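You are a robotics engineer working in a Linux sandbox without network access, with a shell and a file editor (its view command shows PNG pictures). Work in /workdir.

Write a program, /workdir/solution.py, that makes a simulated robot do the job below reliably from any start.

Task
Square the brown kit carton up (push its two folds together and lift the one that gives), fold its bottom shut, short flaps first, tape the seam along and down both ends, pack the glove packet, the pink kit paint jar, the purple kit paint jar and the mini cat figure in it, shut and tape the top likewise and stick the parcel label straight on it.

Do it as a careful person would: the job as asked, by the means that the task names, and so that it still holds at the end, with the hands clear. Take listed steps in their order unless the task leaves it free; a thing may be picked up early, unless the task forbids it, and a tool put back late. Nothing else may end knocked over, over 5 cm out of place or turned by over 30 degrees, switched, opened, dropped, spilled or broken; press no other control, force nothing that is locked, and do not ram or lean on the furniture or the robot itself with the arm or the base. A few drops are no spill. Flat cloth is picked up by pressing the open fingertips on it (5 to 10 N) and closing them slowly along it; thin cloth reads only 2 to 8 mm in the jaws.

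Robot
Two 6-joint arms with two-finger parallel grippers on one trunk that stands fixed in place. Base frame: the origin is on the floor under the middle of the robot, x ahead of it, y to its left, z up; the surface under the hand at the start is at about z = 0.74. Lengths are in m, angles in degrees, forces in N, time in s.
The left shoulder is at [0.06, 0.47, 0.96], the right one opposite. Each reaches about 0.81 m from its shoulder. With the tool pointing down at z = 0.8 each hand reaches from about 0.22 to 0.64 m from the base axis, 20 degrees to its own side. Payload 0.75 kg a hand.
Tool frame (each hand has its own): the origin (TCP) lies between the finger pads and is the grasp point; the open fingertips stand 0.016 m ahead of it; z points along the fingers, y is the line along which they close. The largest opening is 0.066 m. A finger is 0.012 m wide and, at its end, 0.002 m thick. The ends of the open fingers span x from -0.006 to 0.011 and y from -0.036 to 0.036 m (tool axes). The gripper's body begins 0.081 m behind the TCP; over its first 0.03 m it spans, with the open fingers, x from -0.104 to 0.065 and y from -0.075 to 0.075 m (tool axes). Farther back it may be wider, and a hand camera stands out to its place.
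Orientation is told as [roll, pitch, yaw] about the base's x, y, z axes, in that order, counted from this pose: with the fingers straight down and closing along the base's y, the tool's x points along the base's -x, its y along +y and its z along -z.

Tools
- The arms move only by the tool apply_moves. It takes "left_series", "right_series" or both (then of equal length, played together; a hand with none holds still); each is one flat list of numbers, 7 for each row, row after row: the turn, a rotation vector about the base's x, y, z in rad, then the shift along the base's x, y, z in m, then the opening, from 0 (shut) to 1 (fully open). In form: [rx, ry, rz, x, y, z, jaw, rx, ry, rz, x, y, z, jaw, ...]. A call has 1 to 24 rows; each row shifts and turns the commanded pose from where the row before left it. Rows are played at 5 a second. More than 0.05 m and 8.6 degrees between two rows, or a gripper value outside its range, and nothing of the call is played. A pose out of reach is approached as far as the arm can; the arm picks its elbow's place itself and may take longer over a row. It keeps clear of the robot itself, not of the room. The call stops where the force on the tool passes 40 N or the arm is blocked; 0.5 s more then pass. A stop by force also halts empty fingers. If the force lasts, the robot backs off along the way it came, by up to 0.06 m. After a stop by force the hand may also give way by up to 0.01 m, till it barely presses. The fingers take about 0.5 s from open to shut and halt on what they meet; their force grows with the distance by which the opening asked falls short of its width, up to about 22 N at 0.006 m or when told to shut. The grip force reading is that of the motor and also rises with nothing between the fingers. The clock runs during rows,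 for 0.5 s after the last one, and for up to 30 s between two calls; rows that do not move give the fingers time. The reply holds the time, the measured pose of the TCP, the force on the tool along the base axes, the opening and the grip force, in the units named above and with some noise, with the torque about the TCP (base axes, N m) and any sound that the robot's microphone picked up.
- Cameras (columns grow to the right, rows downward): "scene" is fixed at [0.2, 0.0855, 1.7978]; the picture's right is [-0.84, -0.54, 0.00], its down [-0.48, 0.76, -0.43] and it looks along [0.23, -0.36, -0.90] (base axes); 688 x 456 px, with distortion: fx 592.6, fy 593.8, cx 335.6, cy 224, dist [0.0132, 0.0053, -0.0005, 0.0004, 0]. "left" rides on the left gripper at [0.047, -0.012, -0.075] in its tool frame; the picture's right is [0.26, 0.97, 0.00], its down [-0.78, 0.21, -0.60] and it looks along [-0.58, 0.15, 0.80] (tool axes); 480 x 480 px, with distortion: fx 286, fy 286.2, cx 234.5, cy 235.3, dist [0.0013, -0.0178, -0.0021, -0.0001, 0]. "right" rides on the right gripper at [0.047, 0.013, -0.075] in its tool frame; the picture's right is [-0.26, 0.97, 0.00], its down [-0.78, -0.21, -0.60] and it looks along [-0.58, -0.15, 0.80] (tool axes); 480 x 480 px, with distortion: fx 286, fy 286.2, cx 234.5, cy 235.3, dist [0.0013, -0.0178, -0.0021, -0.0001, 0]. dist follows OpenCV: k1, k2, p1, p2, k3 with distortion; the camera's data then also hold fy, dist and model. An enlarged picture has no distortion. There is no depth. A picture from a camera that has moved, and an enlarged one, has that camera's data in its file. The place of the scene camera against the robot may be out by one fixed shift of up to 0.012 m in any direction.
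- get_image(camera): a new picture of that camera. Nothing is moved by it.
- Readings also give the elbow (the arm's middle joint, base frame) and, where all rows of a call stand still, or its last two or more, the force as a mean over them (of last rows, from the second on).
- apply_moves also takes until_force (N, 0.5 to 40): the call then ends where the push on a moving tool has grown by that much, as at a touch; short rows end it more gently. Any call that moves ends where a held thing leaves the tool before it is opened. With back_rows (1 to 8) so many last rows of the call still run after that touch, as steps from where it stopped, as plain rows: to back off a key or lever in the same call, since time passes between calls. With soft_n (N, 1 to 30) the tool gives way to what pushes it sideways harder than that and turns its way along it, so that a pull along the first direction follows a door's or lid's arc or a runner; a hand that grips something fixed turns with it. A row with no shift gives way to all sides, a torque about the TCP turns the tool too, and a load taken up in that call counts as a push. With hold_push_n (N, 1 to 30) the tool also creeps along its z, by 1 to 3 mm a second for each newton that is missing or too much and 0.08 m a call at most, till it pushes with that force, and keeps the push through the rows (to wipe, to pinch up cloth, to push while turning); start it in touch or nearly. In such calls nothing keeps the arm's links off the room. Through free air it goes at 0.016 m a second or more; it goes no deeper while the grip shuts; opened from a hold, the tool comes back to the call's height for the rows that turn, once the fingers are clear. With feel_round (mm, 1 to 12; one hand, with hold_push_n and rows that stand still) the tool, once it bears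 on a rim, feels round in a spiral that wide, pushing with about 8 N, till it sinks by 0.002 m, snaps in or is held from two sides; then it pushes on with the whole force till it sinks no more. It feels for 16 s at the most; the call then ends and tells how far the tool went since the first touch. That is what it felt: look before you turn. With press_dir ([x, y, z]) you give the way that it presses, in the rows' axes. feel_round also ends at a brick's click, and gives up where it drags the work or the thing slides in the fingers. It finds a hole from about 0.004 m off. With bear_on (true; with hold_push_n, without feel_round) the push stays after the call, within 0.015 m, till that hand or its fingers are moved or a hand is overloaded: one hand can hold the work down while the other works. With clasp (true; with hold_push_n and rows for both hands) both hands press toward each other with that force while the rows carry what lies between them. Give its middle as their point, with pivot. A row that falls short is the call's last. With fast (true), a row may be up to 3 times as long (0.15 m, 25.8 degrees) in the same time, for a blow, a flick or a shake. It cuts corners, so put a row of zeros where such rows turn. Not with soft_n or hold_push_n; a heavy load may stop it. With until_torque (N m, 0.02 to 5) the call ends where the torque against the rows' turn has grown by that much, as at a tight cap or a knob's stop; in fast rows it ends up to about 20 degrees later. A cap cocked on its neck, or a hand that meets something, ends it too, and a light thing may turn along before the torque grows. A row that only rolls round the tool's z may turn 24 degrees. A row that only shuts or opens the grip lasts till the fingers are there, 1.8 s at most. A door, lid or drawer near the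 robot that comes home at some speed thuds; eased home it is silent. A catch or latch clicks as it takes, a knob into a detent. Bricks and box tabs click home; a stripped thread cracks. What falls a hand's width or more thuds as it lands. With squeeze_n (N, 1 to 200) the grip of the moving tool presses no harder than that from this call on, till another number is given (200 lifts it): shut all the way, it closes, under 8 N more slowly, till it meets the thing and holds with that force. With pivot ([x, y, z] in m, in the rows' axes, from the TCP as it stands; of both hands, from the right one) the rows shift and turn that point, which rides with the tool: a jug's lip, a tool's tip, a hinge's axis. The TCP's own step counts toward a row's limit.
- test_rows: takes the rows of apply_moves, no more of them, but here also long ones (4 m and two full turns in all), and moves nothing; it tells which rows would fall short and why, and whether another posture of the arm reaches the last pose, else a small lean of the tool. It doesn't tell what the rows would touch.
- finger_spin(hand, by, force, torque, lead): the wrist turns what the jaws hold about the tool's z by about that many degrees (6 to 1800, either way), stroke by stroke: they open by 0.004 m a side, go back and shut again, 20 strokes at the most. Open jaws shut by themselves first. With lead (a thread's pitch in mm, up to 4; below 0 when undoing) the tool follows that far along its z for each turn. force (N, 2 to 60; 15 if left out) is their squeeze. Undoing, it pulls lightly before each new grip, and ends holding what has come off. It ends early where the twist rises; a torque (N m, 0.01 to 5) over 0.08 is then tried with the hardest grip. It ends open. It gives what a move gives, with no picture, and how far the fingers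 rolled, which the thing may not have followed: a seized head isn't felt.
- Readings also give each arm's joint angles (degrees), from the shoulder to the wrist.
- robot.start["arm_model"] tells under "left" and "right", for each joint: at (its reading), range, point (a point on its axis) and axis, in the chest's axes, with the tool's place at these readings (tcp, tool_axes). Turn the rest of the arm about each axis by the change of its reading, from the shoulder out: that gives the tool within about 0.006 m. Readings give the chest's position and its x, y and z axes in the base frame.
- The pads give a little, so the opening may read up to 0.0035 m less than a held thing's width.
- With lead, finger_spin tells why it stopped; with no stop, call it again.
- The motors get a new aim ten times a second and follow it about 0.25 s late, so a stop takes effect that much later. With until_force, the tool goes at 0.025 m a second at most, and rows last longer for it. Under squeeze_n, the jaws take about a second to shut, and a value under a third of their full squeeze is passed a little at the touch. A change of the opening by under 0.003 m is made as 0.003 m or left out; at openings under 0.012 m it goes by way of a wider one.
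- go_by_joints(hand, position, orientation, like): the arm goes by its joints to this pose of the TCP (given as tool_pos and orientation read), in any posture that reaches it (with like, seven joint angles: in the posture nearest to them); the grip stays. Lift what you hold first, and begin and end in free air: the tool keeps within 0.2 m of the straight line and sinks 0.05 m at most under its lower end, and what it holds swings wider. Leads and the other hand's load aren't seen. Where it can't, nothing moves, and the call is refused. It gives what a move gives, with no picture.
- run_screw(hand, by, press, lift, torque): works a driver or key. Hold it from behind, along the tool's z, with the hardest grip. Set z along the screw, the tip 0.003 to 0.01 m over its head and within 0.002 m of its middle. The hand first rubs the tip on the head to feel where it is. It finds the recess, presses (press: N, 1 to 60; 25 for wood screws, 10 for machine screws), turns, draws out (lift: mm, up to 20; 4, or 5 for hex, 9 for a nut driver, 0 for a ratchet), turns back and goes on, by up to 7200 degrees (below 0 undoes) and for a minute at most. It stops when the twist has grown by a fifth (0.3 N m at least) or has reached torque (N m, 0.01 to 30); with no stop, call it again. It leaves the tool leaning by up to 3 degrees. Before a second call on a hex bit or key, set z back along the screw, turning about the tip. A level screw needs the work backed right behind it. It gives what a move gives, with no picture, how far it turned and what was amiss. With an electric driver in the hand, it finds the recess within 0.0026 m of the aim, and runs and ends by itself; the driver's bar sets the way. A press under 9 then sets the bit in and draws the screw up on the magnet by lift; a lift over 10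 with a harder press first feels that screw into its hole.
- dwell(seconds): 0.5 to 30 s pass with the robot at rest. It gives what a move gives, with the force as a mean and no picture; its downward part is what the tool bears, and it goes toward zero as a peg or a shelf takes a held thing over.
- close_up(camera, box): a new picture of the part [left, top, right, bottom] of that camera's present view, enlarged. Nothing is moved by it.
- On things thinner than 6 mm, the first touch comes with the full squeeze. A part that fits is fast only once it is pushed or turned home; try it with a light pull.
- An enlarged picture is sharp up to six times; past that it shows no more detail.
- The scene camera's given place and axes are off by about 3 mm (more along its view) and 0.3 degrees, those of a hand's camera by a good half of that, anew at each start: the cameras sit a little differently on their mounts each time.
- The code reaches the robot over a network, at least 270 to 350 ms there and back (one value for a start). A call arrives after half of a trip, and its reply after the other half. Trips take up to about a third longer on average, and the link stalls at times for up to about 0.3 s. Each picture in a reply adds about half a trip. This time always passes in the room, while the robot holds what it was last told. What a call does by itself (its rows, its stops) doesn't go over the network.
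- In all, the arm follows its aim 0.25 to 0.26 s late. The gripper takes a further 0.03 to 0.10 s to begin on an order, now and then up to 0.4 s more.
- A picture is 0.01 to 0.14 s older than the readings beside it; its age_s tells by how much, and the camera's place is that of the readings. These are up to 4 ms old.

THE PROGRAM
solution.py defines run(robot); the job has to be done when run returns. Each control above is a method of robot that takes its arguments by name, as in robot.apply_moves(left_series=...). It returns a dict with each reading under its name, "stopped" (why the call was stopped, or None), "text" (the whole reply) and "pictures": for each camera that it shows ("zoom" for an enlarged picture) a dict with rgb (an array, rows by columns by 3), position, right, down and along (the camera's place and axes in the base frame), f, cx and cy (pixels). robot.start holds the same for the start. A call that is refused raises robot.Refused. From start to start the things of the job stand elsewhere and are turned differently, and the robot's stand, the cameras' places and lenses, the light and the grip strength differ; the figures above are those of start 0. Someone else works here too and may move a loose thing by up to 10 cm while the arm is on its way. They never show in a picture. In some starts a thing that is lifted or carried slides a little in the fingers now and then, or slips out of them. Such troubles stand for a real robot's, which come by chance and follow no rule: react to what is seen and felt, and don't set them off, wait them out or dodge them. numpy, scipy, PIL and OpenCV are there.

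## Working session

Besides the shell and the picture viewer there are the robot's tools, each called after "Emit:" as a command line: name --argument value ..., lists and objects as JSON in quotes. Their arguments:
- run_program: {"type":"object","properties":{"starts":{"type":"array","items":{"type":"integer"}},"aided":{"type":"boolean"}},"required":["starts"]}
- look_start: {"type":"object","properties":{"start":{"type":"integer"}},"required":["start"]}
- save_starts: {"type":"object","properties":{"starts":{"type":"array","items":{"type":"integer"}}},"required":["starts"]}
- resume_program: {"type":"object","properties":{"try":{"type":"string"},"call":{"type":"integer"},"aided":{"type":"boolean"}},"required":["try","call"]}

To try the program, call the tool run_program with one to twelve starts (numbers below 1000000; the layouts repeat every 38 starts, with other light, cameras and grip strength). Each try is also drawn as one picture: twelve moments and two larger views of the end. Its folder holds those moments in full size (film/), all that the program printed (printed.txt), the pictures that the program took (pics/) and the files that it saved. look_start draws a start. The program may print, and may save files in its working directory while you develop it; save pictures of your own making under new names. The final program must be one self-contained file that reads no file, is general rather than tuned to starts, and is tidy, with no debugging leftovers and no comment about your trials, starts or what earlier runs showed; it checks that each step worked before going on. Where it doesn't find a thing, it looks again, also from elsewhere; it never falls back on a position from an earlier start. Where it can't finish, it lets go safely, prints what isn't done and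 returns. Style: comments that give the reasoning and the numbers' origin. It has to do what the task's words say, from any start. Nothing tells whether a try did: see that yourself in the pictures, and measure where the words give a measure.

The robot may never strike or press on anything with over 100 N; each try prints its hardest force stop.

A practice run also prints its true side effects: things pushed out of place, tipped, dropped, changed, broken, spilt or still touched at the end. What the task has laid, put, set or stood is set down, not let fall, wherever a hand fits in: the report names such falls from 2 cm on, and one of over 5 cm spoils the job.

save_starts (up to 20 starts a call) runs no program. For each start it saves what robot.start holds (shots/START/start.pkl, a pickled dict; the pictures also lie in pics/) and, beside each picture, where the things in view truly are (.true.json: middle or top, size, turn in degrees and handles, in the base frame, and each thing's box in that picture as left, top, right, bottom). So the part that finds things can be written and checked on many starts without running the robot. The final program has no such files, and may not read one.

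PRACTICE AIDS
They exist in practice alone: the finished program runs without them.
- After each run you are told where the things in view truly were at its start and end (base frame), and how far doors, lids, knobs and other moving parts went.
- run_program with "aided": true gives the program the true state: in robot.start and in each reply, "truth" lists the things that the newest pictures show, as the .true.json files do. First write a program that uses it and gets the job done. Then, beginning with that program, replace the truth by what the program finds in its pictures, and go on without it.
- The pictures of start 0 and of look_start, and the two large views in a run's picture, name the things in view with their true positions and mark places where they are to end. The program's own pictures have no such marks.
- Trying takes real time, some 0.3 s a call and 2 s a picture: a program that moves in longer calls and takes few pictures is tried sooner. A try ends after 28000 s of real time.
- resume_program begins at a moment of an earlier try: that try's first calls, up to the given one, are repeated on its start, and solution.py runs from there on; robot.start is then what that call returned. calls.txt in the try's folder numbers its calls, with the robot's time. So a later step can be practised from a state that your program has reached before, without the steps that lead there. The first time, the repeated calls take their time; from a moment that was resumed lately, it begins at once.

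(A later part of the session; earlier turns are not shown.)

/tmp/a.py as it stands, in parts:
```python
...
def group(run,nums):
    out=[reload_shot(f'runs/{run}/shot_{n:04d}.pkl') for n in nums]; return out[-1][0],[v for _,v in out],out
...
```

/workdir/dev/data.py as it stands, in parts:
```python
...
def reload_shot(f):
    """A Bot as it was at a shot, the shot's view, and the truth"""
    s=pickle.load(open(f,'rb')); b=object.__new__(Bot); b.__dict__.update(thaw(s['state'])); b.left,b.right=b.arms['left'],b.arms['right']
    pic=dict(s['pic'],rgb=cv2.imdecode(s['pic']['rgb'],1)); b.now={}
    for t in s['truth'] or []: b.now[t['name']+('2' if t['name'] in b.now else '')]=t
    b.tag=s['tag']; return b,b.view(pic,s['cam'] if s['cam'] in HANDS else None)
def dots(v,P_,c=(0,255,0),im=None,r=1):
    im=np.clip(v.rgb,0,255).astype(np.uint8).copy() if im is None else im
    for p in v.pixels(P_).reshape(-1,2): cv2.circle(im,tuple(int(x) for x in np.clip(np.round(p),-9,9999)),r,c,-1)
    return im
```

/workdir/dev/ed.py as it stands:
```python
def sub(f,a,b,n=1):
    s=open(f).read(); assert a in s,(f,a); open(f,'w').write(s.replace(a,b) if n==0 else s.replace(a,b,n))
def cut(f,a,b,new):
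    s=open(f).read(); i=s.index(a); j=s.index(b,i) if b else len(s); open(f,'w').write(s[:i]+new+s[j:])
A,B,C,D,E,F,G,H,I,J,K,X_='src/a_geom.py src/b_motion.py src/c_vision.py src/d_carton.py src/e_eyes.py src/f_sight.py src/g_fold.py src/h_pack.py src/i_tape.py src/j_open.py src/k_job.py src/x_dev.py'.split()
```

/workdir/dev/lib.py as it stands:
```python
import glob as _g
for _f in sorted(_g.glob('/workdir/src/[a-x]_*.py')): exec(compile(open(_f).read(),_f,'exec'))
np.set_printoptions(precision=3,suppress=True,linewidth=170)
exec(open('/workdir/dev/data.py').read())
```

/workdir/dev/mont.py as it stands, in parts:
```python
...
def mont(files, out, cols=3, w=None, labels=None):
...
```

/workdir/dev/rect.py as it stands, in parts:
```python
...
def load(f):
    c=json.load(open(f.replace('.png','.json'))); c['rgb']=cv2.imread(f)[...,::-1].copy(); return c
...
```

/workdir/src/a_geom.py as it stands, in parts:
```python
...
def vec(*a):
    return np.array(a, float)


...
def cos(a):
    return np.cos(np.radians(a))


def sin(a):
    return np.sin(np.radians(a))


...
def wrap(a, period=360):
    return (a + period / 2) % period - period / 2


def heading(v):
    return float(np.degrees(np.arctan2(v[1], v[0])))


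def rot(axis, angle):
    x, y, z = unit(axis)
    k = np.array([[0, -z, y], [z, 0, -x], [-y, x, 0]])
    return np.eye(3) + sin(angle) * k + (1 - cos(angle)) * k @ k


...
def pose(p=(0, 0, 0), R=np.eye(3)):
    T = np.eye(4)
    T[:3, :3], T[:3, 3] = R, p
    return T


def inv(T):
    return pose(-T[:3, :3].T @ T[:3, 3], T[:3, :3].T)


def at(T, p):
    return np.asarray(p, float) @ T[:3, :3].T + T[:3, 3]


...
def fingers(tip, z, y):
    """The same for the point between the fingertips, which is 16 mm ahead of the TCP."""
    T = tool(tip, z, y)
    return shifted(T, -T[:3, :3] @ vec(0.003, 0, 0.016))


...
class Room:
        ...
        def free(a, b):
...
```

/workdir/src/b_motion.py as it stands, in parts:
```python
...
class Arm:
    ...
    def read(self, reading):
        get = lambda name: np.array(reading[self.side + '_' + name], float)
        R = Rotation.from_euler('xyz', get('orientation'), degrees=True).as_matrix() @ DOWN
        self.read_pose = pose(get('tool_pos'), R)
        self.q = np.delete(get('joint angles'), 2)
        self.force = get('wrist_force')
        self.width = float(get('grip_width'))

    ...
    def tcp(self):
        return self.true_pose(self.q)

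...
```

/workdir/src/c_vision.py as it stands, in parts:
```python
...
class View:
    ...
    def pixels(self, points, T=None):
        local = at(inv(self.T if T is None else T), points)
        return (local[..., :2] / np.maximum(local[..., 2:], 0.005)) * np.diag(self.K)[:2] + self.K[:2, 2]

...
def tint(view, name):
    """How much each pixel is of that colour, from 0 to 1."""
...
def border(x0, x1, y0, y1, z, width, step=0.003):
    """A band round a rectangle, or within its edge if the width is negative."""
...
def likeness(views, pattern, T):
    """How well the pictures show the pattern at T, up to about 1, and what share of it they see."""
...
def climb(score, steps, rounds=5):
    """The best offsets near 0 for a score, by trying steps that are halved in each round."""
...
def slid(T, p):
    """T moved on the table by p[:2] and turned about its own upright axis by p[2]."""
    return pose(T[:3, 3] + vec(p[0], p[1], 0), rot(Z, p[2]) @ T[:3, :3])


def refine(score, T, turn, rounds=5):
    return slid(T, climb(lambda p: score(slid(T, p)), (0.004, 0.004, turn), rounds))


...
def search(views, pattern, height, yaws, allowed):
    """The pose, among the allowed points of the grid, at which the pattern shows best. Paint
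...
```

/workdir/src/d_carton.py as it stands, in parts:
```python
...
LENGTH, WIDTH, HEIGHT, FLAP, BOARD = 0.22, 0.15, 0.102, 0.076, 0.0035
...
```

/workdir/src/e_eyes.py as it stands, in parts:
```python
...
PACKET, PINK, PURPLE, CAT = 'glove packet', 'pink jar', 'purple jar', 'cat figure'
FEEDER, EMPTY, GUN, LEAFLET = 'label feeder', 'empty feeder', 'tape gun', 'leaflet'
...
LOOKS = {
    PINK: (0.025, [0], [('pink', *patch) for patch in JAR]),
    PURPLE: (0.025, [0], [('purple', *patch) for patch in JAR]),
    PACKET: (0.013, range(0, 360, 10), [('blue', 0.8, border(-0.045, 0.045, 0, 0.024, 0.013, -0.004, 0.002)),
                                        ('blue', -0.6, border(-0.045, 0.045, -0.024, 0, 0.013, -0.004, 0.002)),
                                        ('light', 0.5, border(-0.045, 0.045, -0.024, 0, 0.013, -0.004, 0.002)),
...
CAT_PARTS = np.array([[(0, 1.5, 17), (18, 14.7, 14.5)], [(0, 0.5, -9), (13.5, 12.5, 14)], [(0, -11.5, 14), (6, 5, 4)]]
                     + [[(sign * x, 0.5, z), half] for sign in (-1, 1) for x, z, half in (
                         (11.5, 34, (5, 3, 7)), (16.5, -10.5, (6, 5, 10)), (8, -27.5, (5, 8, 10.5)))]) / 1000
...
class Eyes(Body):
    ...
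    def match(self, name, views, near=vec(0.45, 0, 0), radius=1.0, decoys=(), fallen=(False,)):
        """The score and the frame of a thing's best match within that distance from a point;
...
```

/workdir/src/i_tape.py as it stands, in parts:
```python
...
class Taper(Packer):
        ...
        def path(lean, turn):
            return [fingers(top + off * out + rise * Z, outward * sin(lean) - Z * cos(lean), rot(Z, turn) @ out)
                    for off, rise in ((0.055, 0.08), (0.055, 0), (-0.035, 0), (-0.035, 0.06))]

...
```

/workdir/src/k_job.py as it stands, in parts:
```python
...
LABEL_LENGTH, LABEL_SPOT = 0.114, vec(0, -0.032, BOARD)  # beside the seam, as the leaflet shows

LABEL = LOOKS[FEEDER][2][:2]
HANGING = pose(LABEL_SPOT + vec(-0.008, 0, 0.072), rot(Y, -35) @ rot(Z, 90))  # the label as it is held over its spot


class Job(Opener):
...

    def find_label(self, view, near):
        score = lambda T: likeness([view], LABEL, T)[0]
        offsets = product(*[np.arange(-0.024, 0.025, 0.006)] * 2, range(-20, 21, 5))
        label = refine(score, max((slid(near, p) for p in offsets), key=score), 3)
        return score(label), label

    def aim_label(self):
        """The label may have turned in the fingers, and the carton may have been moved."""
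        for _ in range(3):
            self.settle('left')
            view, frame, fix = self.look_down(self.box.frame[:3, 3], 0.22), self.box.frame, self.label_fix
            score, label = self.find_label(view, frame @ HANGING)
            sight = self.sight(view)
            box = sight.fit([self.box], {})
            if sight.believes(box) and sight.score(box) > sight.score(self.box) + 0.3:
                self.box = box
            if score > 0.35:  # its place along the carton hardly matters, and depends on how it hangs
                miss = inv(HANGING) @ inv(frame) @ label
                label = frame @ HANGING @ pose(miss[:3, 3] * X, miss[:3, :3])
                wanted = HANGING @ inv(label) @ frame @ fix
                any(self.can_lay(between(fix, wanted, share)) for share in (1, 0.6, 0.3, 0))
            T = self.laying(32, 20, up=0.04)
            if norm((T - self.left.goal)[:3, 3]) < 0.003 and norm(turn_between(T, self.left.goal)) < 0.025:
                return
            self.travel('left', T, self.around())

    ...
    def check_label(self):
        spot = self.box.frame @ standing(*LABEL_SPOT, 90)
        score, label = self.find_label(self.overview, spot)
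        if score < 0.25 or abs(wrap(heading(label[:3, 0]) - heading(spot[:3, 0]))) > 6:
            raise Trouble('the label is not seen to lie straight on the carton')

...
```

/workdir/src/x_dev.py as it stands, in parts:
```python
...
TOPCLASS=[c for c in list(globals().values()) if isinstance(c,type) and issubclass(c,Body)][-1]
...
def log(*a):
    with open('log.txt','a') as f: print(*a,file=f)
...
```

```bash
cd /workdir; cat > /tmp/l1.py <<'E'
exec(open('/workdir/dev/lib.py').read())
ims=[]
for f in ['122_start30/shot_1067','122_start30/shot_1072','122_start30/shot_1085']:
    b,v=reload_shot(f'/workdir/runs/{f}.pkl')
    K=b.box.frame@HANGING
    s,L=b.find_label(v,K)
    im=dots(v,at(L,LABEL[0][2]),(255,0,0))
    t=[x for k,x in b.now.items() if 'label' in k]
    print(f,s,[ (x['name'],x.get('centre'),x.get('yaw')) for x in t])
    ims+= [v.rgb*(0.4+0.6*v.free[...,None]),im]
mont(ims,2,700)
E
python3 /tmp/l1.py
```

```text
Traceback (most recent call last):
  File "/tmp/l1.py", line 6, in <module>
    s,L=b.find_label(v,K)
        ~~~~~~~~~~~~^^^^^
  File "/workdir/src/x_dev.py", line 168, in find_label
    log(s.n,f'label seen {r[0]:.2f}',mm(at(inv(K),r[1][:3,3])),round(wrap(heading((inv(K)@r[1])[:3,0])+90,180),1),'true',t and (mm(at(inv(K)@s.gauge,t['centre'])),round(wrap(t['yaw']+heading(s.gauge[:3,0])-heading(K[:3,0])+90,180)),t['tilt']),s.label_hold,'box',s.tb() and mm(at(inv(K),s.tb().frame[:3,3]))); return r
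        ^^^
AttributeError: 'Bot' object has no attribute 'n'
```

View /workdir/v/a.png

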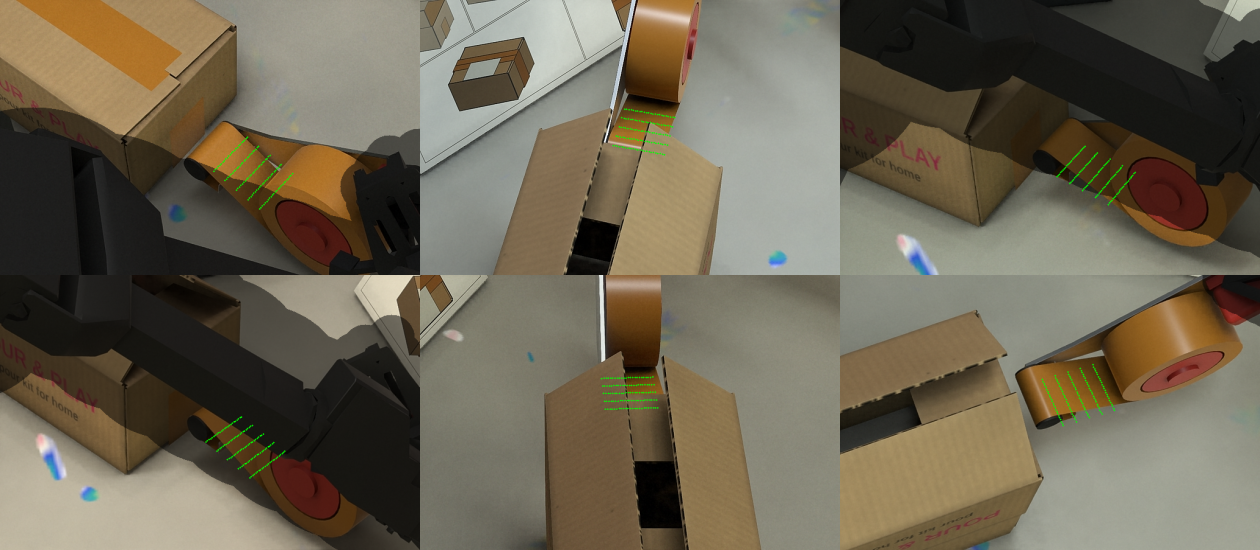

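```bash
cd /workdir; sed -i 's/b.find_label(v,K)/Job.find_label(b,v,K)/' /tmp/l1.py; python3 /tmp/l1.py
```

```text
122_start30/shot_1067 0.6999368 [('parcel label', [0.397, -0.112, 0.92], -154.0)]
122_start30/shot_1072 0.71936816 [('parcel label', [0.389, -0.115, 0.919], -158.0)]
122_start30/shot_1085 0.289273 [('parcel label', [0.385, -0.108, 0.845], -158.0), ('label feeder', [0.417, 0.189, 0.777], -63.0)]
```

View /workdir/v/a.png

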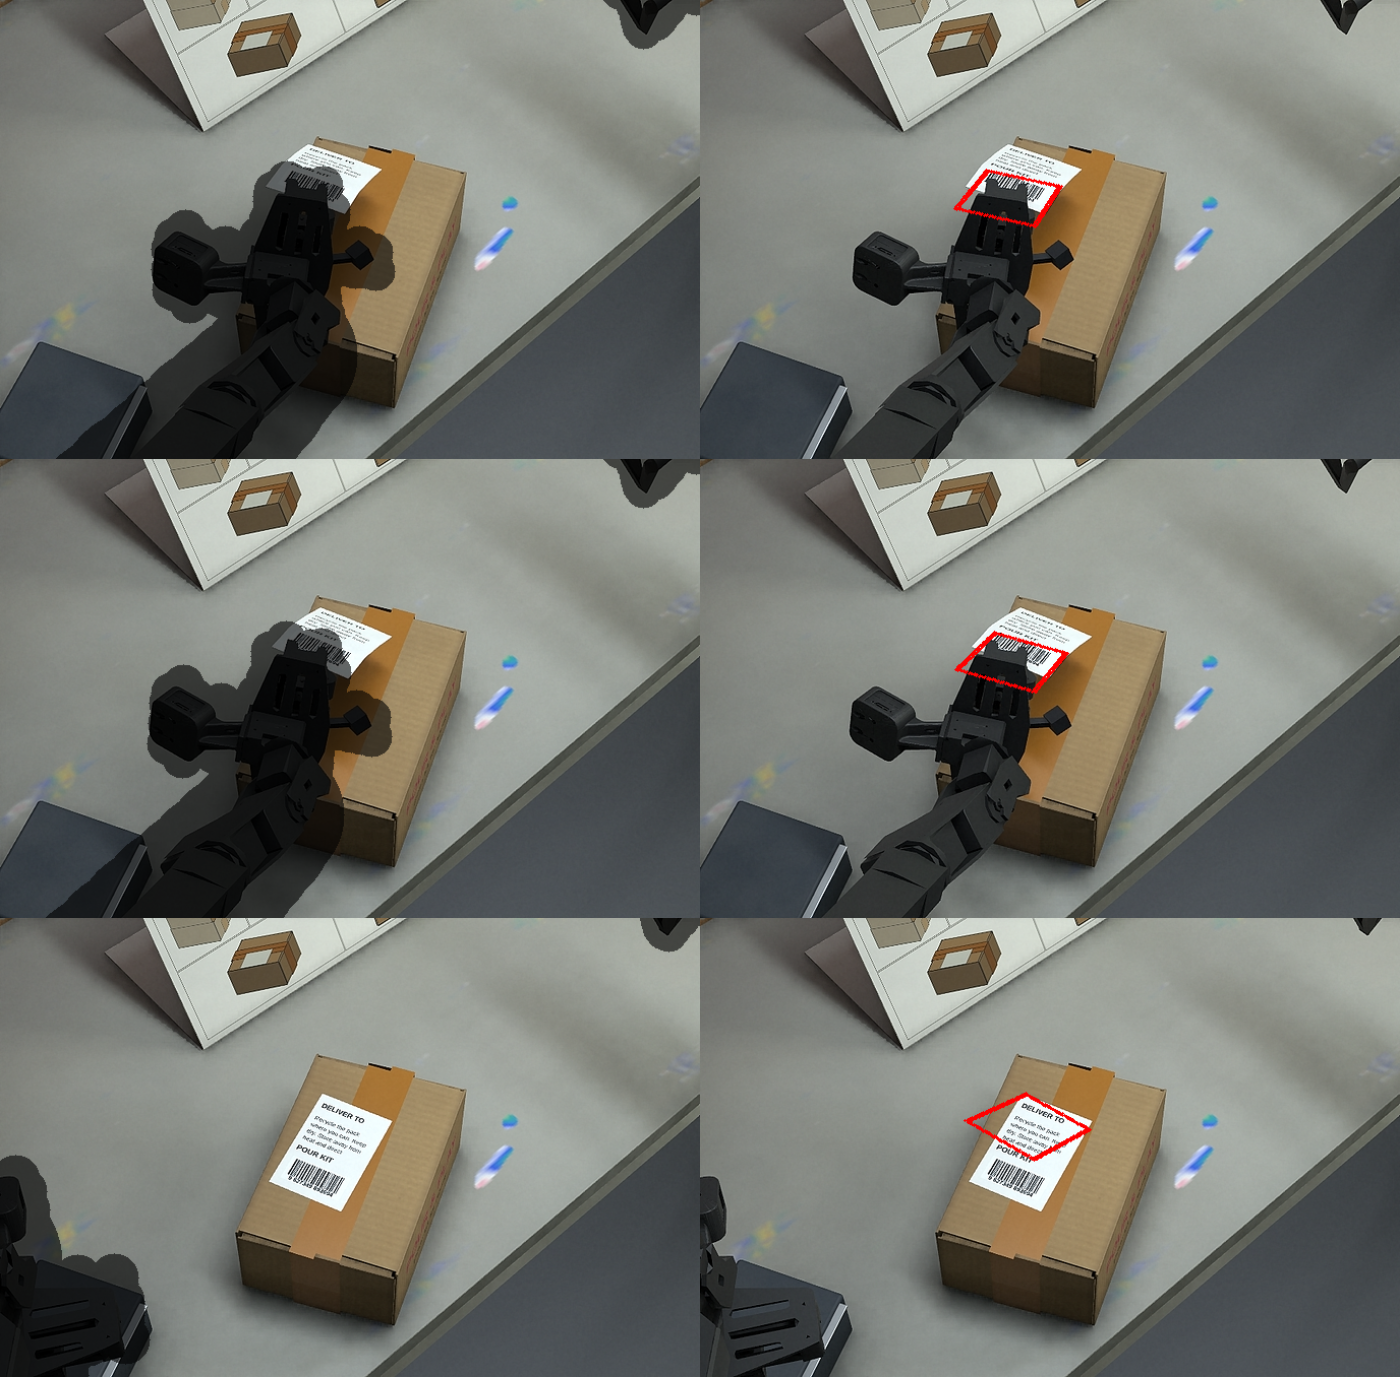

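```bash
cd /workdir; sed -n '/^def border/,/^def search/p;/^def likeness/,/^def refine/p;/^def refine/,/^$/p;/^def slid/,/^$/p' src/c_vision.py | head -90; sed -n 160,180p src/x_dev.py | cut -c1-400
```

```text
def border(x0, x1, y0, y1, z, width, step=0.003):
    """A band round a rectangle, or within its edge if the width is negative."""
    grow, shrink = max(width, 0), max(-width, 0)
    a0, a1, b0, b1 = x0 - grow, x1 + grow, y0 - grow, y1 + grow
    x0, x1, y0, y1 = x0 + shrink, x1 - shrink, y0 + shrink, y1 - shrink
    return np.vstack([rectangle(*part, z, step) for part in
                      ((a0, x0, b0, b1), (x1, a1, b0, b1), (x0, x1, b0, y0), (x0, x1, y1, b1))])


def ring(inner, outer, z, step=0.0015):
    points = rectangle(-outer, outer, -outer, outer, z, step)
    radius = np.hypot(points[:, 0], points[:, 1])
    return points[(radius >= inner) & (radius < outer)]


def likeness(views, pattern, T):
def likeness(views, pattern, T):
    """How well the pictures show the pattern at T, up to about 1, and what share of it they see."""
    """How well the pictures show the pattern at T, up to about 1, and what share of it they see."""
    total, least = 0, 1
    total, least = 0, 1
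    for colour, weight, points in pattern:
    for colour, weight, points in pattern:
        looks = np.array([view.look_up(tint(view, colour), at(T, points)[None]) for view in views])[:, :, 0]
        looks = np.array([view.look_up(tint(view, colour), at(T, points)[None]) for view in views])[:, :, 0]
        seen = looks[:, 1].sum(0)
        seen = looks[:, 1].sum(0)
        total += weight * (looks[:, 0] * looks[:, 1]).sum() / (seen.sum() + 0.02 * len(points))
        total += weight * (looks[:, 0] * looks[:, 1]).sum() / (seen.sum() + 0.02 * len(points))
        least = min(least, np.minimum(seen, 1).mean())
        least = min(least, np.minimum(seen, 1).mean())
    return total, least
    return total, least




def climb(score, steps, rounds=5):
def climb(score, steps, rounds=5):
    """The best offsets near 0 for a score, by trying steps that are halved in each round."""
    """The best offsets near 0 for a score, by trying steps that are halved in each round."""
    p, best = np.zeros(len(steps)), score(np.zeros(len(steps)))
    p, best = np.zeros(len(steps)), score(np.zeros(len(steps)))
    for step in np.outer(0.5 ** np.arange(rounds), steps):
    for step in np.outer(0.5 ** np.arange(rounds), steps):
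        for _ in range(8):
        for _ in range(8):
            before = best
            before = best
            for change in np.vstack([np.diag(step), -np.diag(step)]):
            for change in np.vstack([np.diag(step), -np.diag(step)]):
                trial = score(p + change)
                trial = score(p + change)
                if trial > best:
                if trial > best:
                    p, best = p + change, trial
                    p, best = p + change, trial
            if best == before:
            if best == before:
                break
                break
    return p
    return p




def slid(T, p):
def slid(T, p):
def slid(T, p):
    """T moved on the table by p[:2] and turned about its own upright axis by p[2]."""
    """T moved on the table by p[:2] and turned about its own upright axis by p[2]."""
    """T moved on the table by p[:2] and turned about its own upright axis by p[2]."""
    return pose(T[:3, 3] + vec(p[0], p[1], 0), rot(Z, p[2]) @ T[:3, :3])
    return pose(T[:3, 3] + vec(p[0], p[1], 0), rot(Z, p[2]) @ T[:3, :3])
    return pose(T[:3, 3] + vec(p[0], p[1], 0), rot(Z, p[2]) @ T[:3, :3])





def refine(score, T, turn, rounds=5):
def refine(score, T, turn, rounds=5):
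def refine(score, T, turn, rounds=5):
    return slid(T, climb(lambda p: score(slid(T, p)), (0.004, 0.004, turn), rounds))
    return slid(T, climb(lambda p: score(slid(T, p)), (0.004, 0.004, turn), rounds))



def plan(views, colour, z):
        s.tag=''; s.lat=[]
        try: return TOPCLASS.tape(s)
        finally: log(s.n,'tape',re.sub(r'(?<=\d) (?=-?\d)',',',s.tag),*(['| lat,rot',r3(np.min(s.lat,0),0),r3(np.max(s.lat,0),0)] if s.lat else []))
    def pack(s): TOPCLASS.pack(s); s.go_home(*HANDS); s.look_down(s.box.frame[:3,3],0.15); s.inbox()
    def stick_label(s):
        TOPCLASS.stick_label(s); t=s.now.get('parcel label'); K=s.tb().frame; log(s.n,'LABEL',t and (mm(at(inv(K)@s.gauge,t['centre'])),round(wrap(t['yaw']+heading(s.gauge[:3,0])-heading(K[:3,0])+90,180)-90*0),t['tilt']))
    def find_label(s,v,near):
        r=TOPCLASS.find_label(s,v,near); t=s.now.get('parcel label'); K=s.box.frame
        log(s.n,f'label seen {r[0]:.2f}',mm(at(inv(K),r[1][:3,3])),round(wrap(heading((inv(K)@r[1])[:3,0])+90,180),1),'true',t and (mm(at(inv(K)@s.gauge,t['centre'])),round(wrap(t['yaw']+heading(s.gauge[:3,0])-heading(K[:3,0])+90,180)),t['tilt']),s.label_hold,'box',s.tb() and mm(at(inv(K),s.tb().frame[:3,3]))); return r
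    def seal_bottom(s): s.seal()
    def seal_top(s): s.seal()
    def inbox(s):
        log(s.n,'in box',[(k[:5],mm(at(inv(s.box.frame)@s.gauge,V(*t['centre']))),round(wrap(t['yaw']-heading(s.box.frame[:3,0]),180)),t['tilt']) for k,t in s.now.items() if ('jar' in k or 'cat' in k or 'glove' in k) and 'centre' in t])
    def steps(s,*names):
        for n in names:
            if n in s.done: continue
            try: getattr(s,n)()
            except Exception as e: log('TROUBLE' if isinstance(e,Trouble) else 'ERROR',n,repr(e),'>'.join(f'{f.name}' for f in traceback.extract_tb(e.__traceback__)[1:]),'' if isinstance(e,Trouble) else traceback.extract_tb(e.__traceback__)[-1].line); s.call('get_image',camera='scene'); return False
            s.done.append(n); s.ck(n)
        return True
ALL='survey make_room square_up shut_bottom seal_bottom swivel flip fill shut_top seal_top take_label stick_label put_back'.split()
```

```bash
cd /workdir; cat > /tmp/l2.py <<'E'
exec(open('/workdir/dev/lib.py').read())
D=[]
for d in sorted(glob.glob('/workdir/runs/11[89]_*')+glob.glob('/workdir/runs/12[0-2]_*')):
    try: L=open(d+'/log.txt').read().split('\n')
    except: continue
    for l in L:
        if 'label seen' in l and ', 76]' in l:
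            f=f'{d}/shot_{int(l.split()[0]):04d}.pkl'
            if not os.path.exists(f): print('no',f); continue
            b,v=reload_shot(f); t=b.now.get('parcel label')
            if not t: continue
            K=b.box.frame
            yaw=wrap(t['yaw']+heading(b.gauge[:3,0])-heading(K[:3,0])+90,180)
            c=at(inv(K)@b.gauge,t['centre'])
            tint(v,'light')
            D.append(dict(run=os.path.basename(d),v=v,K=K,c=c,yaw=yaw,tilt=t['tilt'],hold=b.label_hold,tcp=inv(K)@b.left.tcp))
print(len(D))
pickle.dump(D,open('/tmp/labels.pkl','wb'))
E
python3 /tmp/l2.py; ls -la /tmp/labels.pkl
cat > /tmp/l3.py <<'E'
exec(open('/workdir/dev/lib.py').read())
D=pickle.load(open('/tmp/labels.pkl','rb'))
def bend(P,k,k2=0):
    u=np.linspace(-0.08,0.08,161); a=np.radians(k*u/0.057+k2*((u/0.057)**2-1/3))
    y=np.cumsum(np.cos(a))*0.001; z=np.cumsum(np.sin(a))*0.001
    y-=y[80]; z-=z[(np.abs(u)<0.057)].mean()
    return np.stack([P[:,0],np.interp(P[:,1],u,y),np.interp(P[:,1],u,z)],1)
def frame(d,slope,dx=0,dz=0): return d['K']@pose(d['c']+vec(dx,0,dz),rot(Z,d['yaw'])@rot(Y,-slope)@rot(Z,90))
def sc(p):
    pat=[(c,w,bend(P,p[0],p[1])) for c,w,P in LABEL]
    return np.mean([likeness([d['v']],pat,frame(d,35+p[2],p[3],p[4]))[0] for d in D[::2]])
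print(sc(np.zeros(5)))
p=climb(sc,(8,8,4,0.003,0.003),4); print(p,sc(p))
E
python3 /tmp/l3.py
```

```text
55
-rw-r--r-- 1 agent agent 615797264 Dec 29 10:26 /tmp/labels.pkl
0.5617803
[-7.    14.    -4.    -0.001  0.003] 0.7056572
```

```bash
cd /workdir; cat >> /tmp/l3.py <<'E'
ims=[]
for d in D[::5]:
    pat=[(c,w,bend(P,p[0],p[1])) for c,w,P in LABEL]
    T=frame(d,35+p[2],p[3],p[4]); v=d['v']
    im=dots(v,at(T,bend(border(-0.038,0.038,-0.057,0.057,0,0.001,0.004),p[0],p[1])),(255,0,0),r=0)
    c=v.pixels(T[:3,3]).astype(int); ims.append(im[max(c[1]-80,0):c[1]+80,max(c[0]-100,0):c[0]+100])
    print(d['run'],d['hold'],d['c'],d['tcp'][:3,3],v.T[:3,3])
mont(ims,4,400)
E
python3 /tmp/l3.py
```

```text
0.5617803
[-7.    14.    -4.    -0.001  0.003] 0.7056572
118_start11 None [-0.01  -0.029  0.072] [ 0.039 -0.035  0.102] [ 0.061 -0.09   1.714]
118_start18 None [-0.01  -0.032  0.073] [ 0.039 -0.029  0.104] [ 0.266 -0.343  1.795]
118_start24 None [-0.012 -0.03   0.074] [ 0.035 -0.044  0.102] [ 0.287 -0.193  1.76 ]
121_start15 None [-0.013 -0.026  0.074] [ 0.033 -0.042  0.103] [0.286 0.062 1.805]
121_start35 None [-0.008 -0.027  0.072] [ 0.04  -0.035  0.103] [ 0.142 -0.351  2.091]
121_start55 None [-0.011 -0.025  0.074] [ 0.03  -0.046  0.102] [0.232 0.188 1.733]
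121_start66 None [-0.01  -0.028  0.076] [ 0.037 -0.024  0.104] [ 0.174 -0.267  1.737]
122_start116 None [-0.009 -0.03   0.075] [ 0.035 -0.038  0.102] [0.202 0.302 1.933]
122_start123 None [-0.013 -0.031  0.073] [ 0.035 -0.043  0.102] [-0.283  0.577  2.23 ]
122_start14 None [-0.012 -0.034  0.074] [ 0.039 -0.039  0.103] [ 0.27  -0.716  1.545]
122_start147 None [-0.013 -0.033  0.075] [ 0.037 -0.042  0.104] [0.054 0.057 2.129]
```

View /workdir/v/a.png

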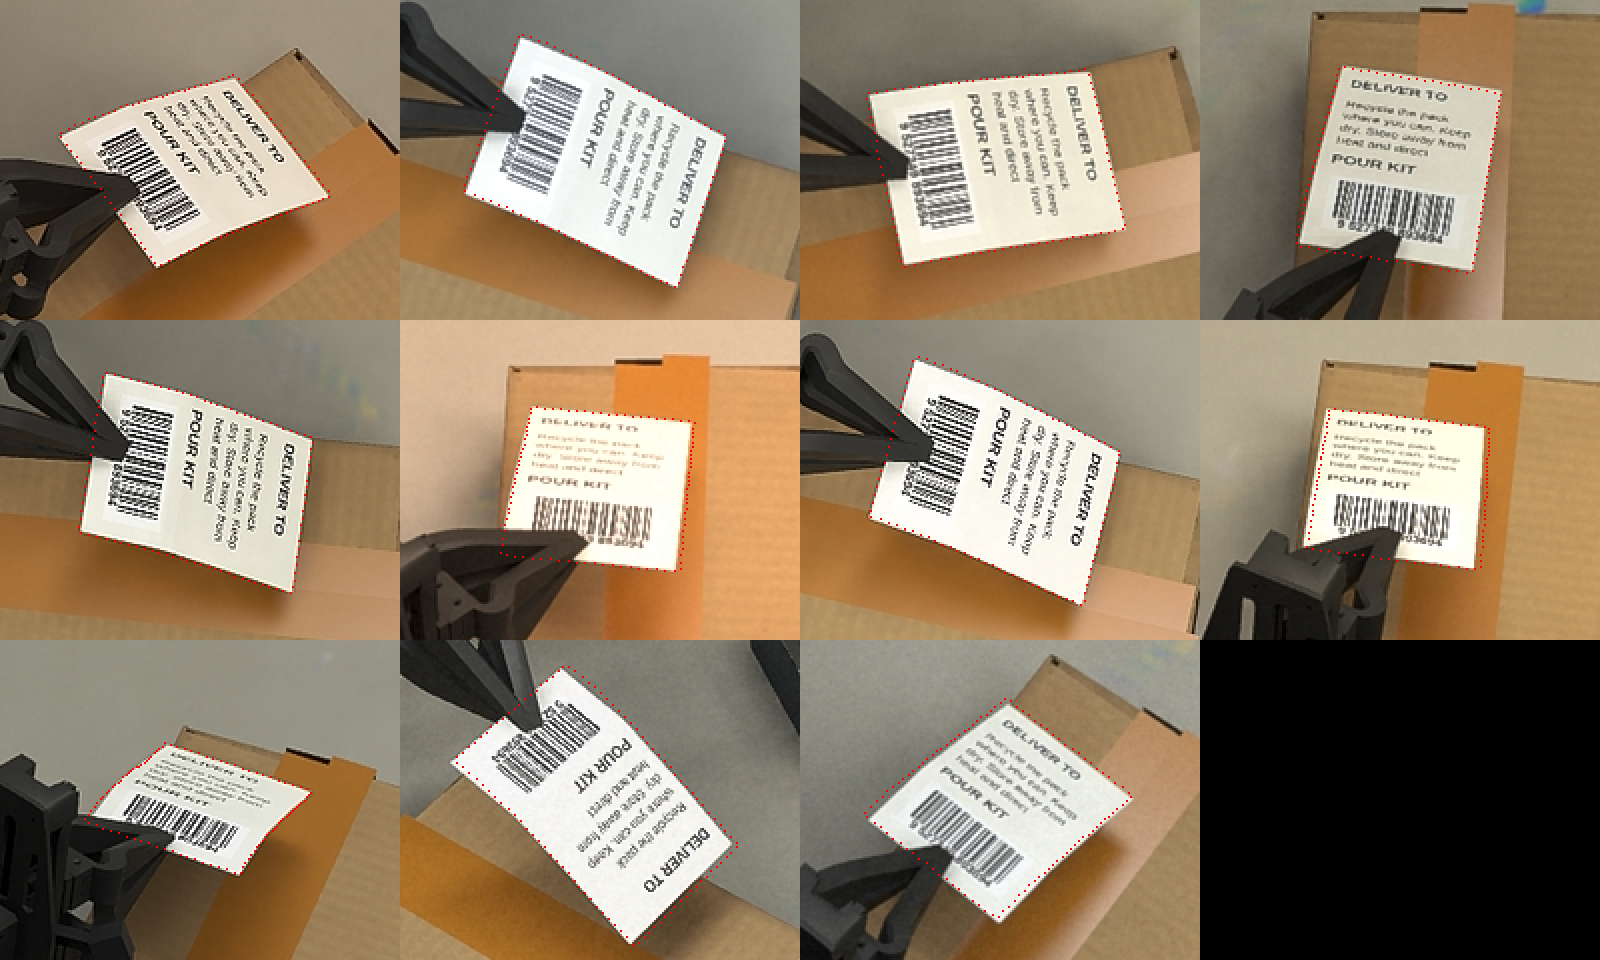

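```bash
cd /workdir; cat > /tmp/l4.py <<'E'
exec(open('/workdir/dev/lib.py').read())
D=pickle.load(open('/tmp/labels.pkl','rb'))
def kink(P,k,y0): return P-np.outer(k*np.maximum(y0-P[:,1],0),Z)
def frame(d,slope,dx=0,dz=0): return d['K']@pose(d['c']+vec(dx,0,dz),rot(Z,d['yaw'])@rot(Y,-slope)@rot(Z,90))
def sc(p):
    pat=[(c,w,kink(P,0.27+p[0],-0.019+p[1])) for c,w,P in LABEL]
    return np.mean([likeness([d['v']],pat,frame(d,35+p[2],p[3],p[4]))[0] for d in D[::2]])
print(sc(np.zeros(5)))
p=climb(sc,(0.05,0.008,3,0.003,0.003),4); print(p*(1,1000,1,1000,1000),sc(p))
print(np.mean([d['c'] for d in D],0)*1000,np.std([d['c'] for d in D],0)*1000)
def find(v,near,pat,span):
    score=lambda T: likeness([v],pat,T)[0]
    offsets=product(*[np.arange(-span,span+0.001,0.006)]*2,range(-20,21,5))
    L=refine(score,max((slid(near,q) for q in offsets),key=score),3); return score(L),L
H2=pose(LABEL_SPOT+vec(-0.0105+p[3],0,0.072+p[4]),rot(Y,-35-p[2])@rot(Z,90))
E=[]
for d in D:
    r=[]
    for H,pat in ((HANGING,LABEL),(H2,[(c,w,kink(P,0.27+p[0],-0.019+p[1])) for c,w,P in LABEL])):
        s,L=find(d['v'],d['K']@H,pat,0.024); M=inv(d['K'])@L
        r+=[s,wrap(heading(M[:3,0])+90,180)-d['yaw'],1000*(M[0,3]-d['c'][0]),1000*(M[1,3]-d['c'][1])]
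    E.append(r)
    if abs(r[1])>1.8 or abs(r[5])>1.5: print(d['run'],np.round(r,2))
E=np.array(E); print(E.mean(0),E.std(0),E.min(0))
E
python3 /tmp/l4.py
```

```text
0.5297216
[-0.131 -8.    -1.875 -0.75   3.   ] 0.69422734
[-10.462 -30.414  73.118] [2.054 3.044 1.773]
118_start11 [ 0.64  3.2   7.83 -1.11  0.76  0.45  1.11  1.35]
118_start21 [  0.52   1.16   4.66   1.39   0.54  -9.59 -10.02   9.04]
118_start29 [0.63 2.78 7.37 0.42 0.74 0.78 0.65 1.92]
121_start37 [ 0.6   2.59  7.82 -2.68  0.75  0.9  -1.47  0.38]
122_start123 [ 0.57 -2.    4.16 -4.89  0.75 -0.38  1.42  0.07]
122_start123 [ 0.61  2.    7.75 -2.34  0.74 -0.19  1.65  0.53]
122_start147 [0.65 2.59 7.03 0.95 0.76 0.34 0.85 2.37]
122_start147 [0.63 2.65 6.53 0.34 0.74 0.21 0.2  2.09]
122_start30 [ 0.7   6.68 25.51 -6.29  0.72 -0.76 -0.61 -1.23]
122_start30 [ 0.72  6.62 28.43 -9.87  0.76 -1.32  1.09 -1.29]
[ 0.706  0.97   2.553 -0.713  0.755 -0.086  1.311  0.338] [0.075 1.413 7.048 2.105 0.08  1.363 4.694 1.924] [  0.519  -2.003  -5.2    -9.866   0.538  -9.593 -10.022  -2.799]
```

```bash
cd /workdir; cat > /tmp/l5.py <<'E'
exec(open('/workdir/dev/lib.py').read())
D=pickle.load(open('/tmp/labels.pkl','rb'))
YS=(-0.057,-0.019,0.019,0.057)
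def shape(zs): return [(c,w,P+np.outer(np.interp(P[:,1],YS,zs),Z)) for c,w,P in LABEL]
def frame(d,dx=0): return d['K']@pose(d['c']+vec(dx,0,0),rot(Z,d['yaw'])@rot(Y,-35)@rot(Z,90))
def sc(p):
    pat=shape(p[:4])
    return np.mean([likeness([d['v']],pat,frame(d,p[4]))[0] for d in D[::2]])
p=climb(sc,[0.003]*5,4); print(p*1000,sc(p))
def find(v,near,pat,span):
    score=lambda T: likeness([v],pat,T)[0]
    offsets=product(*[np.arange(-span,span+0.001,0.006)]*2,range(-20,21,4))
    c=sorted((slid(near,q) for q in offsets),key=score)[-3:]
    L=max((refine(score,T,3) for T in c),key=score); return score(L),L
H2=pose(LABEL_SPOT+vec(-0.0105+p[4],0,0.073-BOARD),rot(Y,-35)@rot(Z,90))
E=[]
for d in D:
    s,L=find(d['v'],d['K']@H2,shape(p[:4]),0.018); M=inv(d['K'])@L
    r=[s,wrap(heading(M[:3,0])+90,180)-d['yaw'],1000*(M[0,3]-d['c'][0]),1000*(M[1,3]-d['c'][1])]
    E.append(r)
    if abs(r[1])>1.2: print(d['run'],np.round(r,2))
E=np.array(E); print(E.mean(0),E.std(0),E.min(0))
E
python3 /tmp/l5.py
```

```text
[-3.     5.25   4.5    4.875  0.75 ] 0.69928885
121_start34 [ 0.65  1.51  9.84 -2.21]
[ 0.773  0.17   1.79  -0.003] [0.069 0.449 3.364 1.279] [ 0.562 -0.802 -1.695 -2.771]
```

```bash
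cd /workdir; python3 - <<'E'
exec(open('dev/ed.py').read())
sub(K,"""LABEL = LOOKS[FEEDER][2][:2]
HANGING = pose(LABEL_SPOT + vec(-0.008, 0, 0.072), rot(Y, -35) @ rot(Z, 90))  # the label as it is held over its spot
""","""# The label as it is held over its spot: it hangs by 35 degrees, but for the third that follows the fingers.
LABEL = LOOKS[FEEDER][2][:2]
HANGING = pose(LABEL_SPOT + vec(-0.0125, 0, 0.074), rot(Y, -35) @ rot(Z, 90))
BENT_LABEL = [(colour, weight, points + np.outer(0.21 * np.minimum(points[:, 1] + 0.019, 0), Z)) for colour, weight, points in LABEL]
""")
sub(K,"""    def find_label(self, view, near):
        score = lambda T: likeness([view], LABEL, T)[0]
        offsets = product(*[np.arange(-0.024, 0.025, 0.006)] * 2, range(-20, 21, 5))
        label = refine(score, max((slid(near, p) for p in offsets), key=score), 3)
        return score(label), label
""","""    def find_label(self, view, pattern, near):
        score = lambda T: likeness([view], pattern, T)[0]
        offsets = product(*[np.arange(-0.018, 0.019, 0.006)] * 2, range(-20, 21, 4))
        guesses = sorted((slid(near, p) for p in offsets), key=score)[-3:]
        label = max((refine(score, guess, 3) for guess in guesses), key=score)
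        return score(label), label
""")
sub(K,"self.find_label(view, frame @ HANGING)","self.find_label(view, BENT_LABEL, frame @ HANGING)")
sub(K,"self.find_label(self.overview, spot)","self.find_label(self.overview, LABEL, spot)")
sub(X_,"def find_label(s,v,near):\n        r=TOPCLASS.find_label(s,v,near)","def find_label(s,v,pat,near):\n        r=TOPCLASS.find_label(s,v,pat,near)")
E
cat > /tmp/l6.py <<'E'
exec(open('/workdir/dev/lib.py').read())
D=pickle.load(open('/tmp/labels.pkl','rb')); E=[]
for d in D:
    s,L=Job.find_label(None,d['v'],BENT_LABEL,d['K']@HANGING); M=inv(d['K'])@L
    E.append([s,wrap(heading(M[:3,0])+90,180)-d['yaw'],1000*(M[0,3]-d['c'][0]),1000*(M[1,3]-d['c'][1])])
E=np.array(E); print(E.mean(0),E.std(0),E.min(0),E.max(0))
ims=[]
for f in sorted(glob.glob('/workdir/runs/122_start31/shot_0*.pkl')):
    n=int(f[-8:-4])
    if 76<n<125:
        b,v=reload_shot(f)
        if v.side=='left' and abs(b.left.tcp[2,3]-0.87)<0.03:
            K=b.places[CAT]; im=dots(v,at(K,CAT_PARTS[:,0]),(255,0,0),r=2)
            t=b.now['mini cat figure']; im=dots(v,at(b.gauge@pose(t['centre'],rot(Z,t['yaw'])),CAT_PARTS[:,0]),(0,255,0),im,r=2)
            print(n,b.left.tcp,K[:3,3],heading(K[:3,0]),Job.match(b,CAT,[v],K[:3,3],0.02)[0], b.left.q, b.left.zero); ims.append(im)
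mont(ims,2,600)
E
python3 /tmp/l6.py
```

```text
[ 0.774  0.117 -0.972  0.21 ] [0.069 0.442 3.318 1.308] [ 0.559 -0.802 -4.445 -2.543] [ 0.898  1.382 10.295  3.5  ]
79 [[ 0.634 -0.646  0.425  0.491]
 [-0.531 -0.763 -0.368 -0.067]
 [ 0.562  0.008 -0.827  0.872]
 [ 0.     0.     0.     1.   ]] [ 0.491 -0.065  0.778] 180.0 0.48061678806940716 [  54.    55.6   42.9  -11.    48.3 -158.8] [-0.547 -0.017  0.045  1.671  0.007 -3.756]
100 [[ 0.63  -0.647  0.43   0.488]
 [-0.538 -0.763 -0.359 -0.065]
 [ 0.56  -0.005 -0.829  0.871]
 [ 0.     0.     0.     1.   ]] [ 0.489 -0.064  0.778] 180.0 0.5332975586255392 [  54.2   54.8   44.6  -12.    47.8 -158.3] [-0.547 -0.017  0.045  1.671  0.007 -3.756]
122 [[ 0.636 -0.643  0.426  0.489]
 [-0.531 -0.766 -0.363 -0.064]
 [ 0.559  0.005 -0.829  0.868]
 [ 0.     0.     0.     1.   ]] [ 0.489 -0.065  0.778] 180.0 0.5170468489329021 [  54.    54.9   44.9  -11.5   47.3 -158.2] [-0.547 -0.017  0.045  1.671  0.007 -3.756]
```

View /workdir/v/a.png

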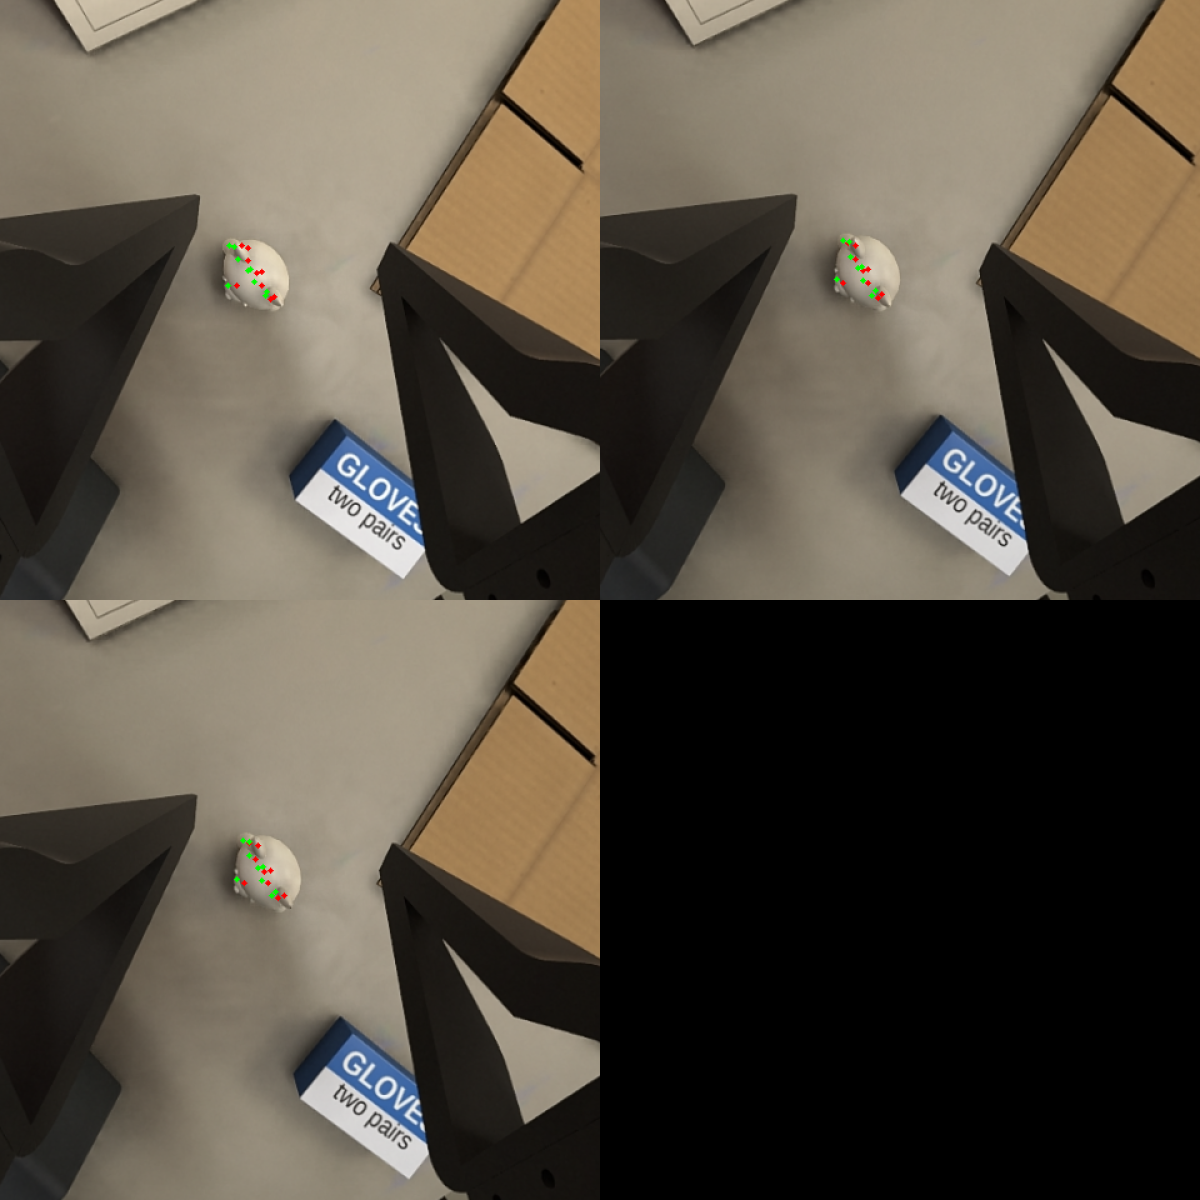

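```bash
cd /workdir; python3 - <<'E'
import glob,re,os
rows=[]
for d in sorted(glob.glob('runs/1[0-2][0-9]_*')):
    try: L=open(d+'/log.txt').read().split('\n'); M=open(d+'/moves.txt').read().split('\n')
    except: continue
    C=[(int(l.split()[0]),l) for l in L if re.match(r'\d+ carry \w+ cat',l)]
    prev=0
    for n,l in C:
        ms=[m for m in M if m and m.split()[0].isdigit() and n<=int(m.split()[0])<n+22]
        k=[i for i,m in enumerate(ms) if 'pick>descend' in m]
        if not k or k[0]+1>=len(ms): continue
        side=l.split()[2][0].upper()
        m=ms[k[0]+1]; w=re.search(side+r'\[[^\]]*\]w([\d.]+)',m).group(1)
        rows.append((l.split()[4],int(l.split()[-1]),w,m.split()[1],os.path.basename(d),side))
from collections import defaultdict
G=defaultdict(list)
for r in rows: G[(r[0],r[1],r[3])].append(r[2])
for k in sorted(G): print(k,' '.join(G[k]))
E
sed -n '/^def finger_points/,/^def link_points/p' src/a_geom.py
```

```text
('False', 0, 'carry>pick>shift') 33.8 32.8
('False', 0, 'clear_table>carry>pick>shift') 26.4
('False', 0, 'fill>pack>carry>pick>shift') 30.4
('False', 0, 'make_room>clear_table>carry>pick>shift') 26.3 32.5 65.6 30.4 25.6 30.4 45.5 29.6
('False', 8, 'clear_table>carry>pick>shift') 30.4
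('False', 8, 'fill>pack>carry>pick>release>shift') 11.1 11.1 11.1 11.1 11.1 11.0
('False', 8, 'fill>pack>carry>pick>shift') 30.0 30.3 30.3 30.1 30.1 30.4 30.1 30.3 30.4 30.1 30.0 30.2 30.2 34.0 30.0 30.2 30.2 30.4 29.9
('False', 16, 'make_room>clear_table>carry>pick>shift') 30.4
('False', 34, 'make_room>clear_table>carry>pick>release>shift') 36.7 35.7 36.5 36.1 35.7 36.5 36.1 35.9 36.7 36.3 36.3 36.5 36.7
('False', 35, 'carry>pick>shift') 0.0 31.7
('False', 44, 'clear_table>carry>pick>shift') 31.7
('False', 44, 'make_room>clear_table>carry>pick>shift') 30.4
('False', 45, 'carry>pick>shift') 32.0
```

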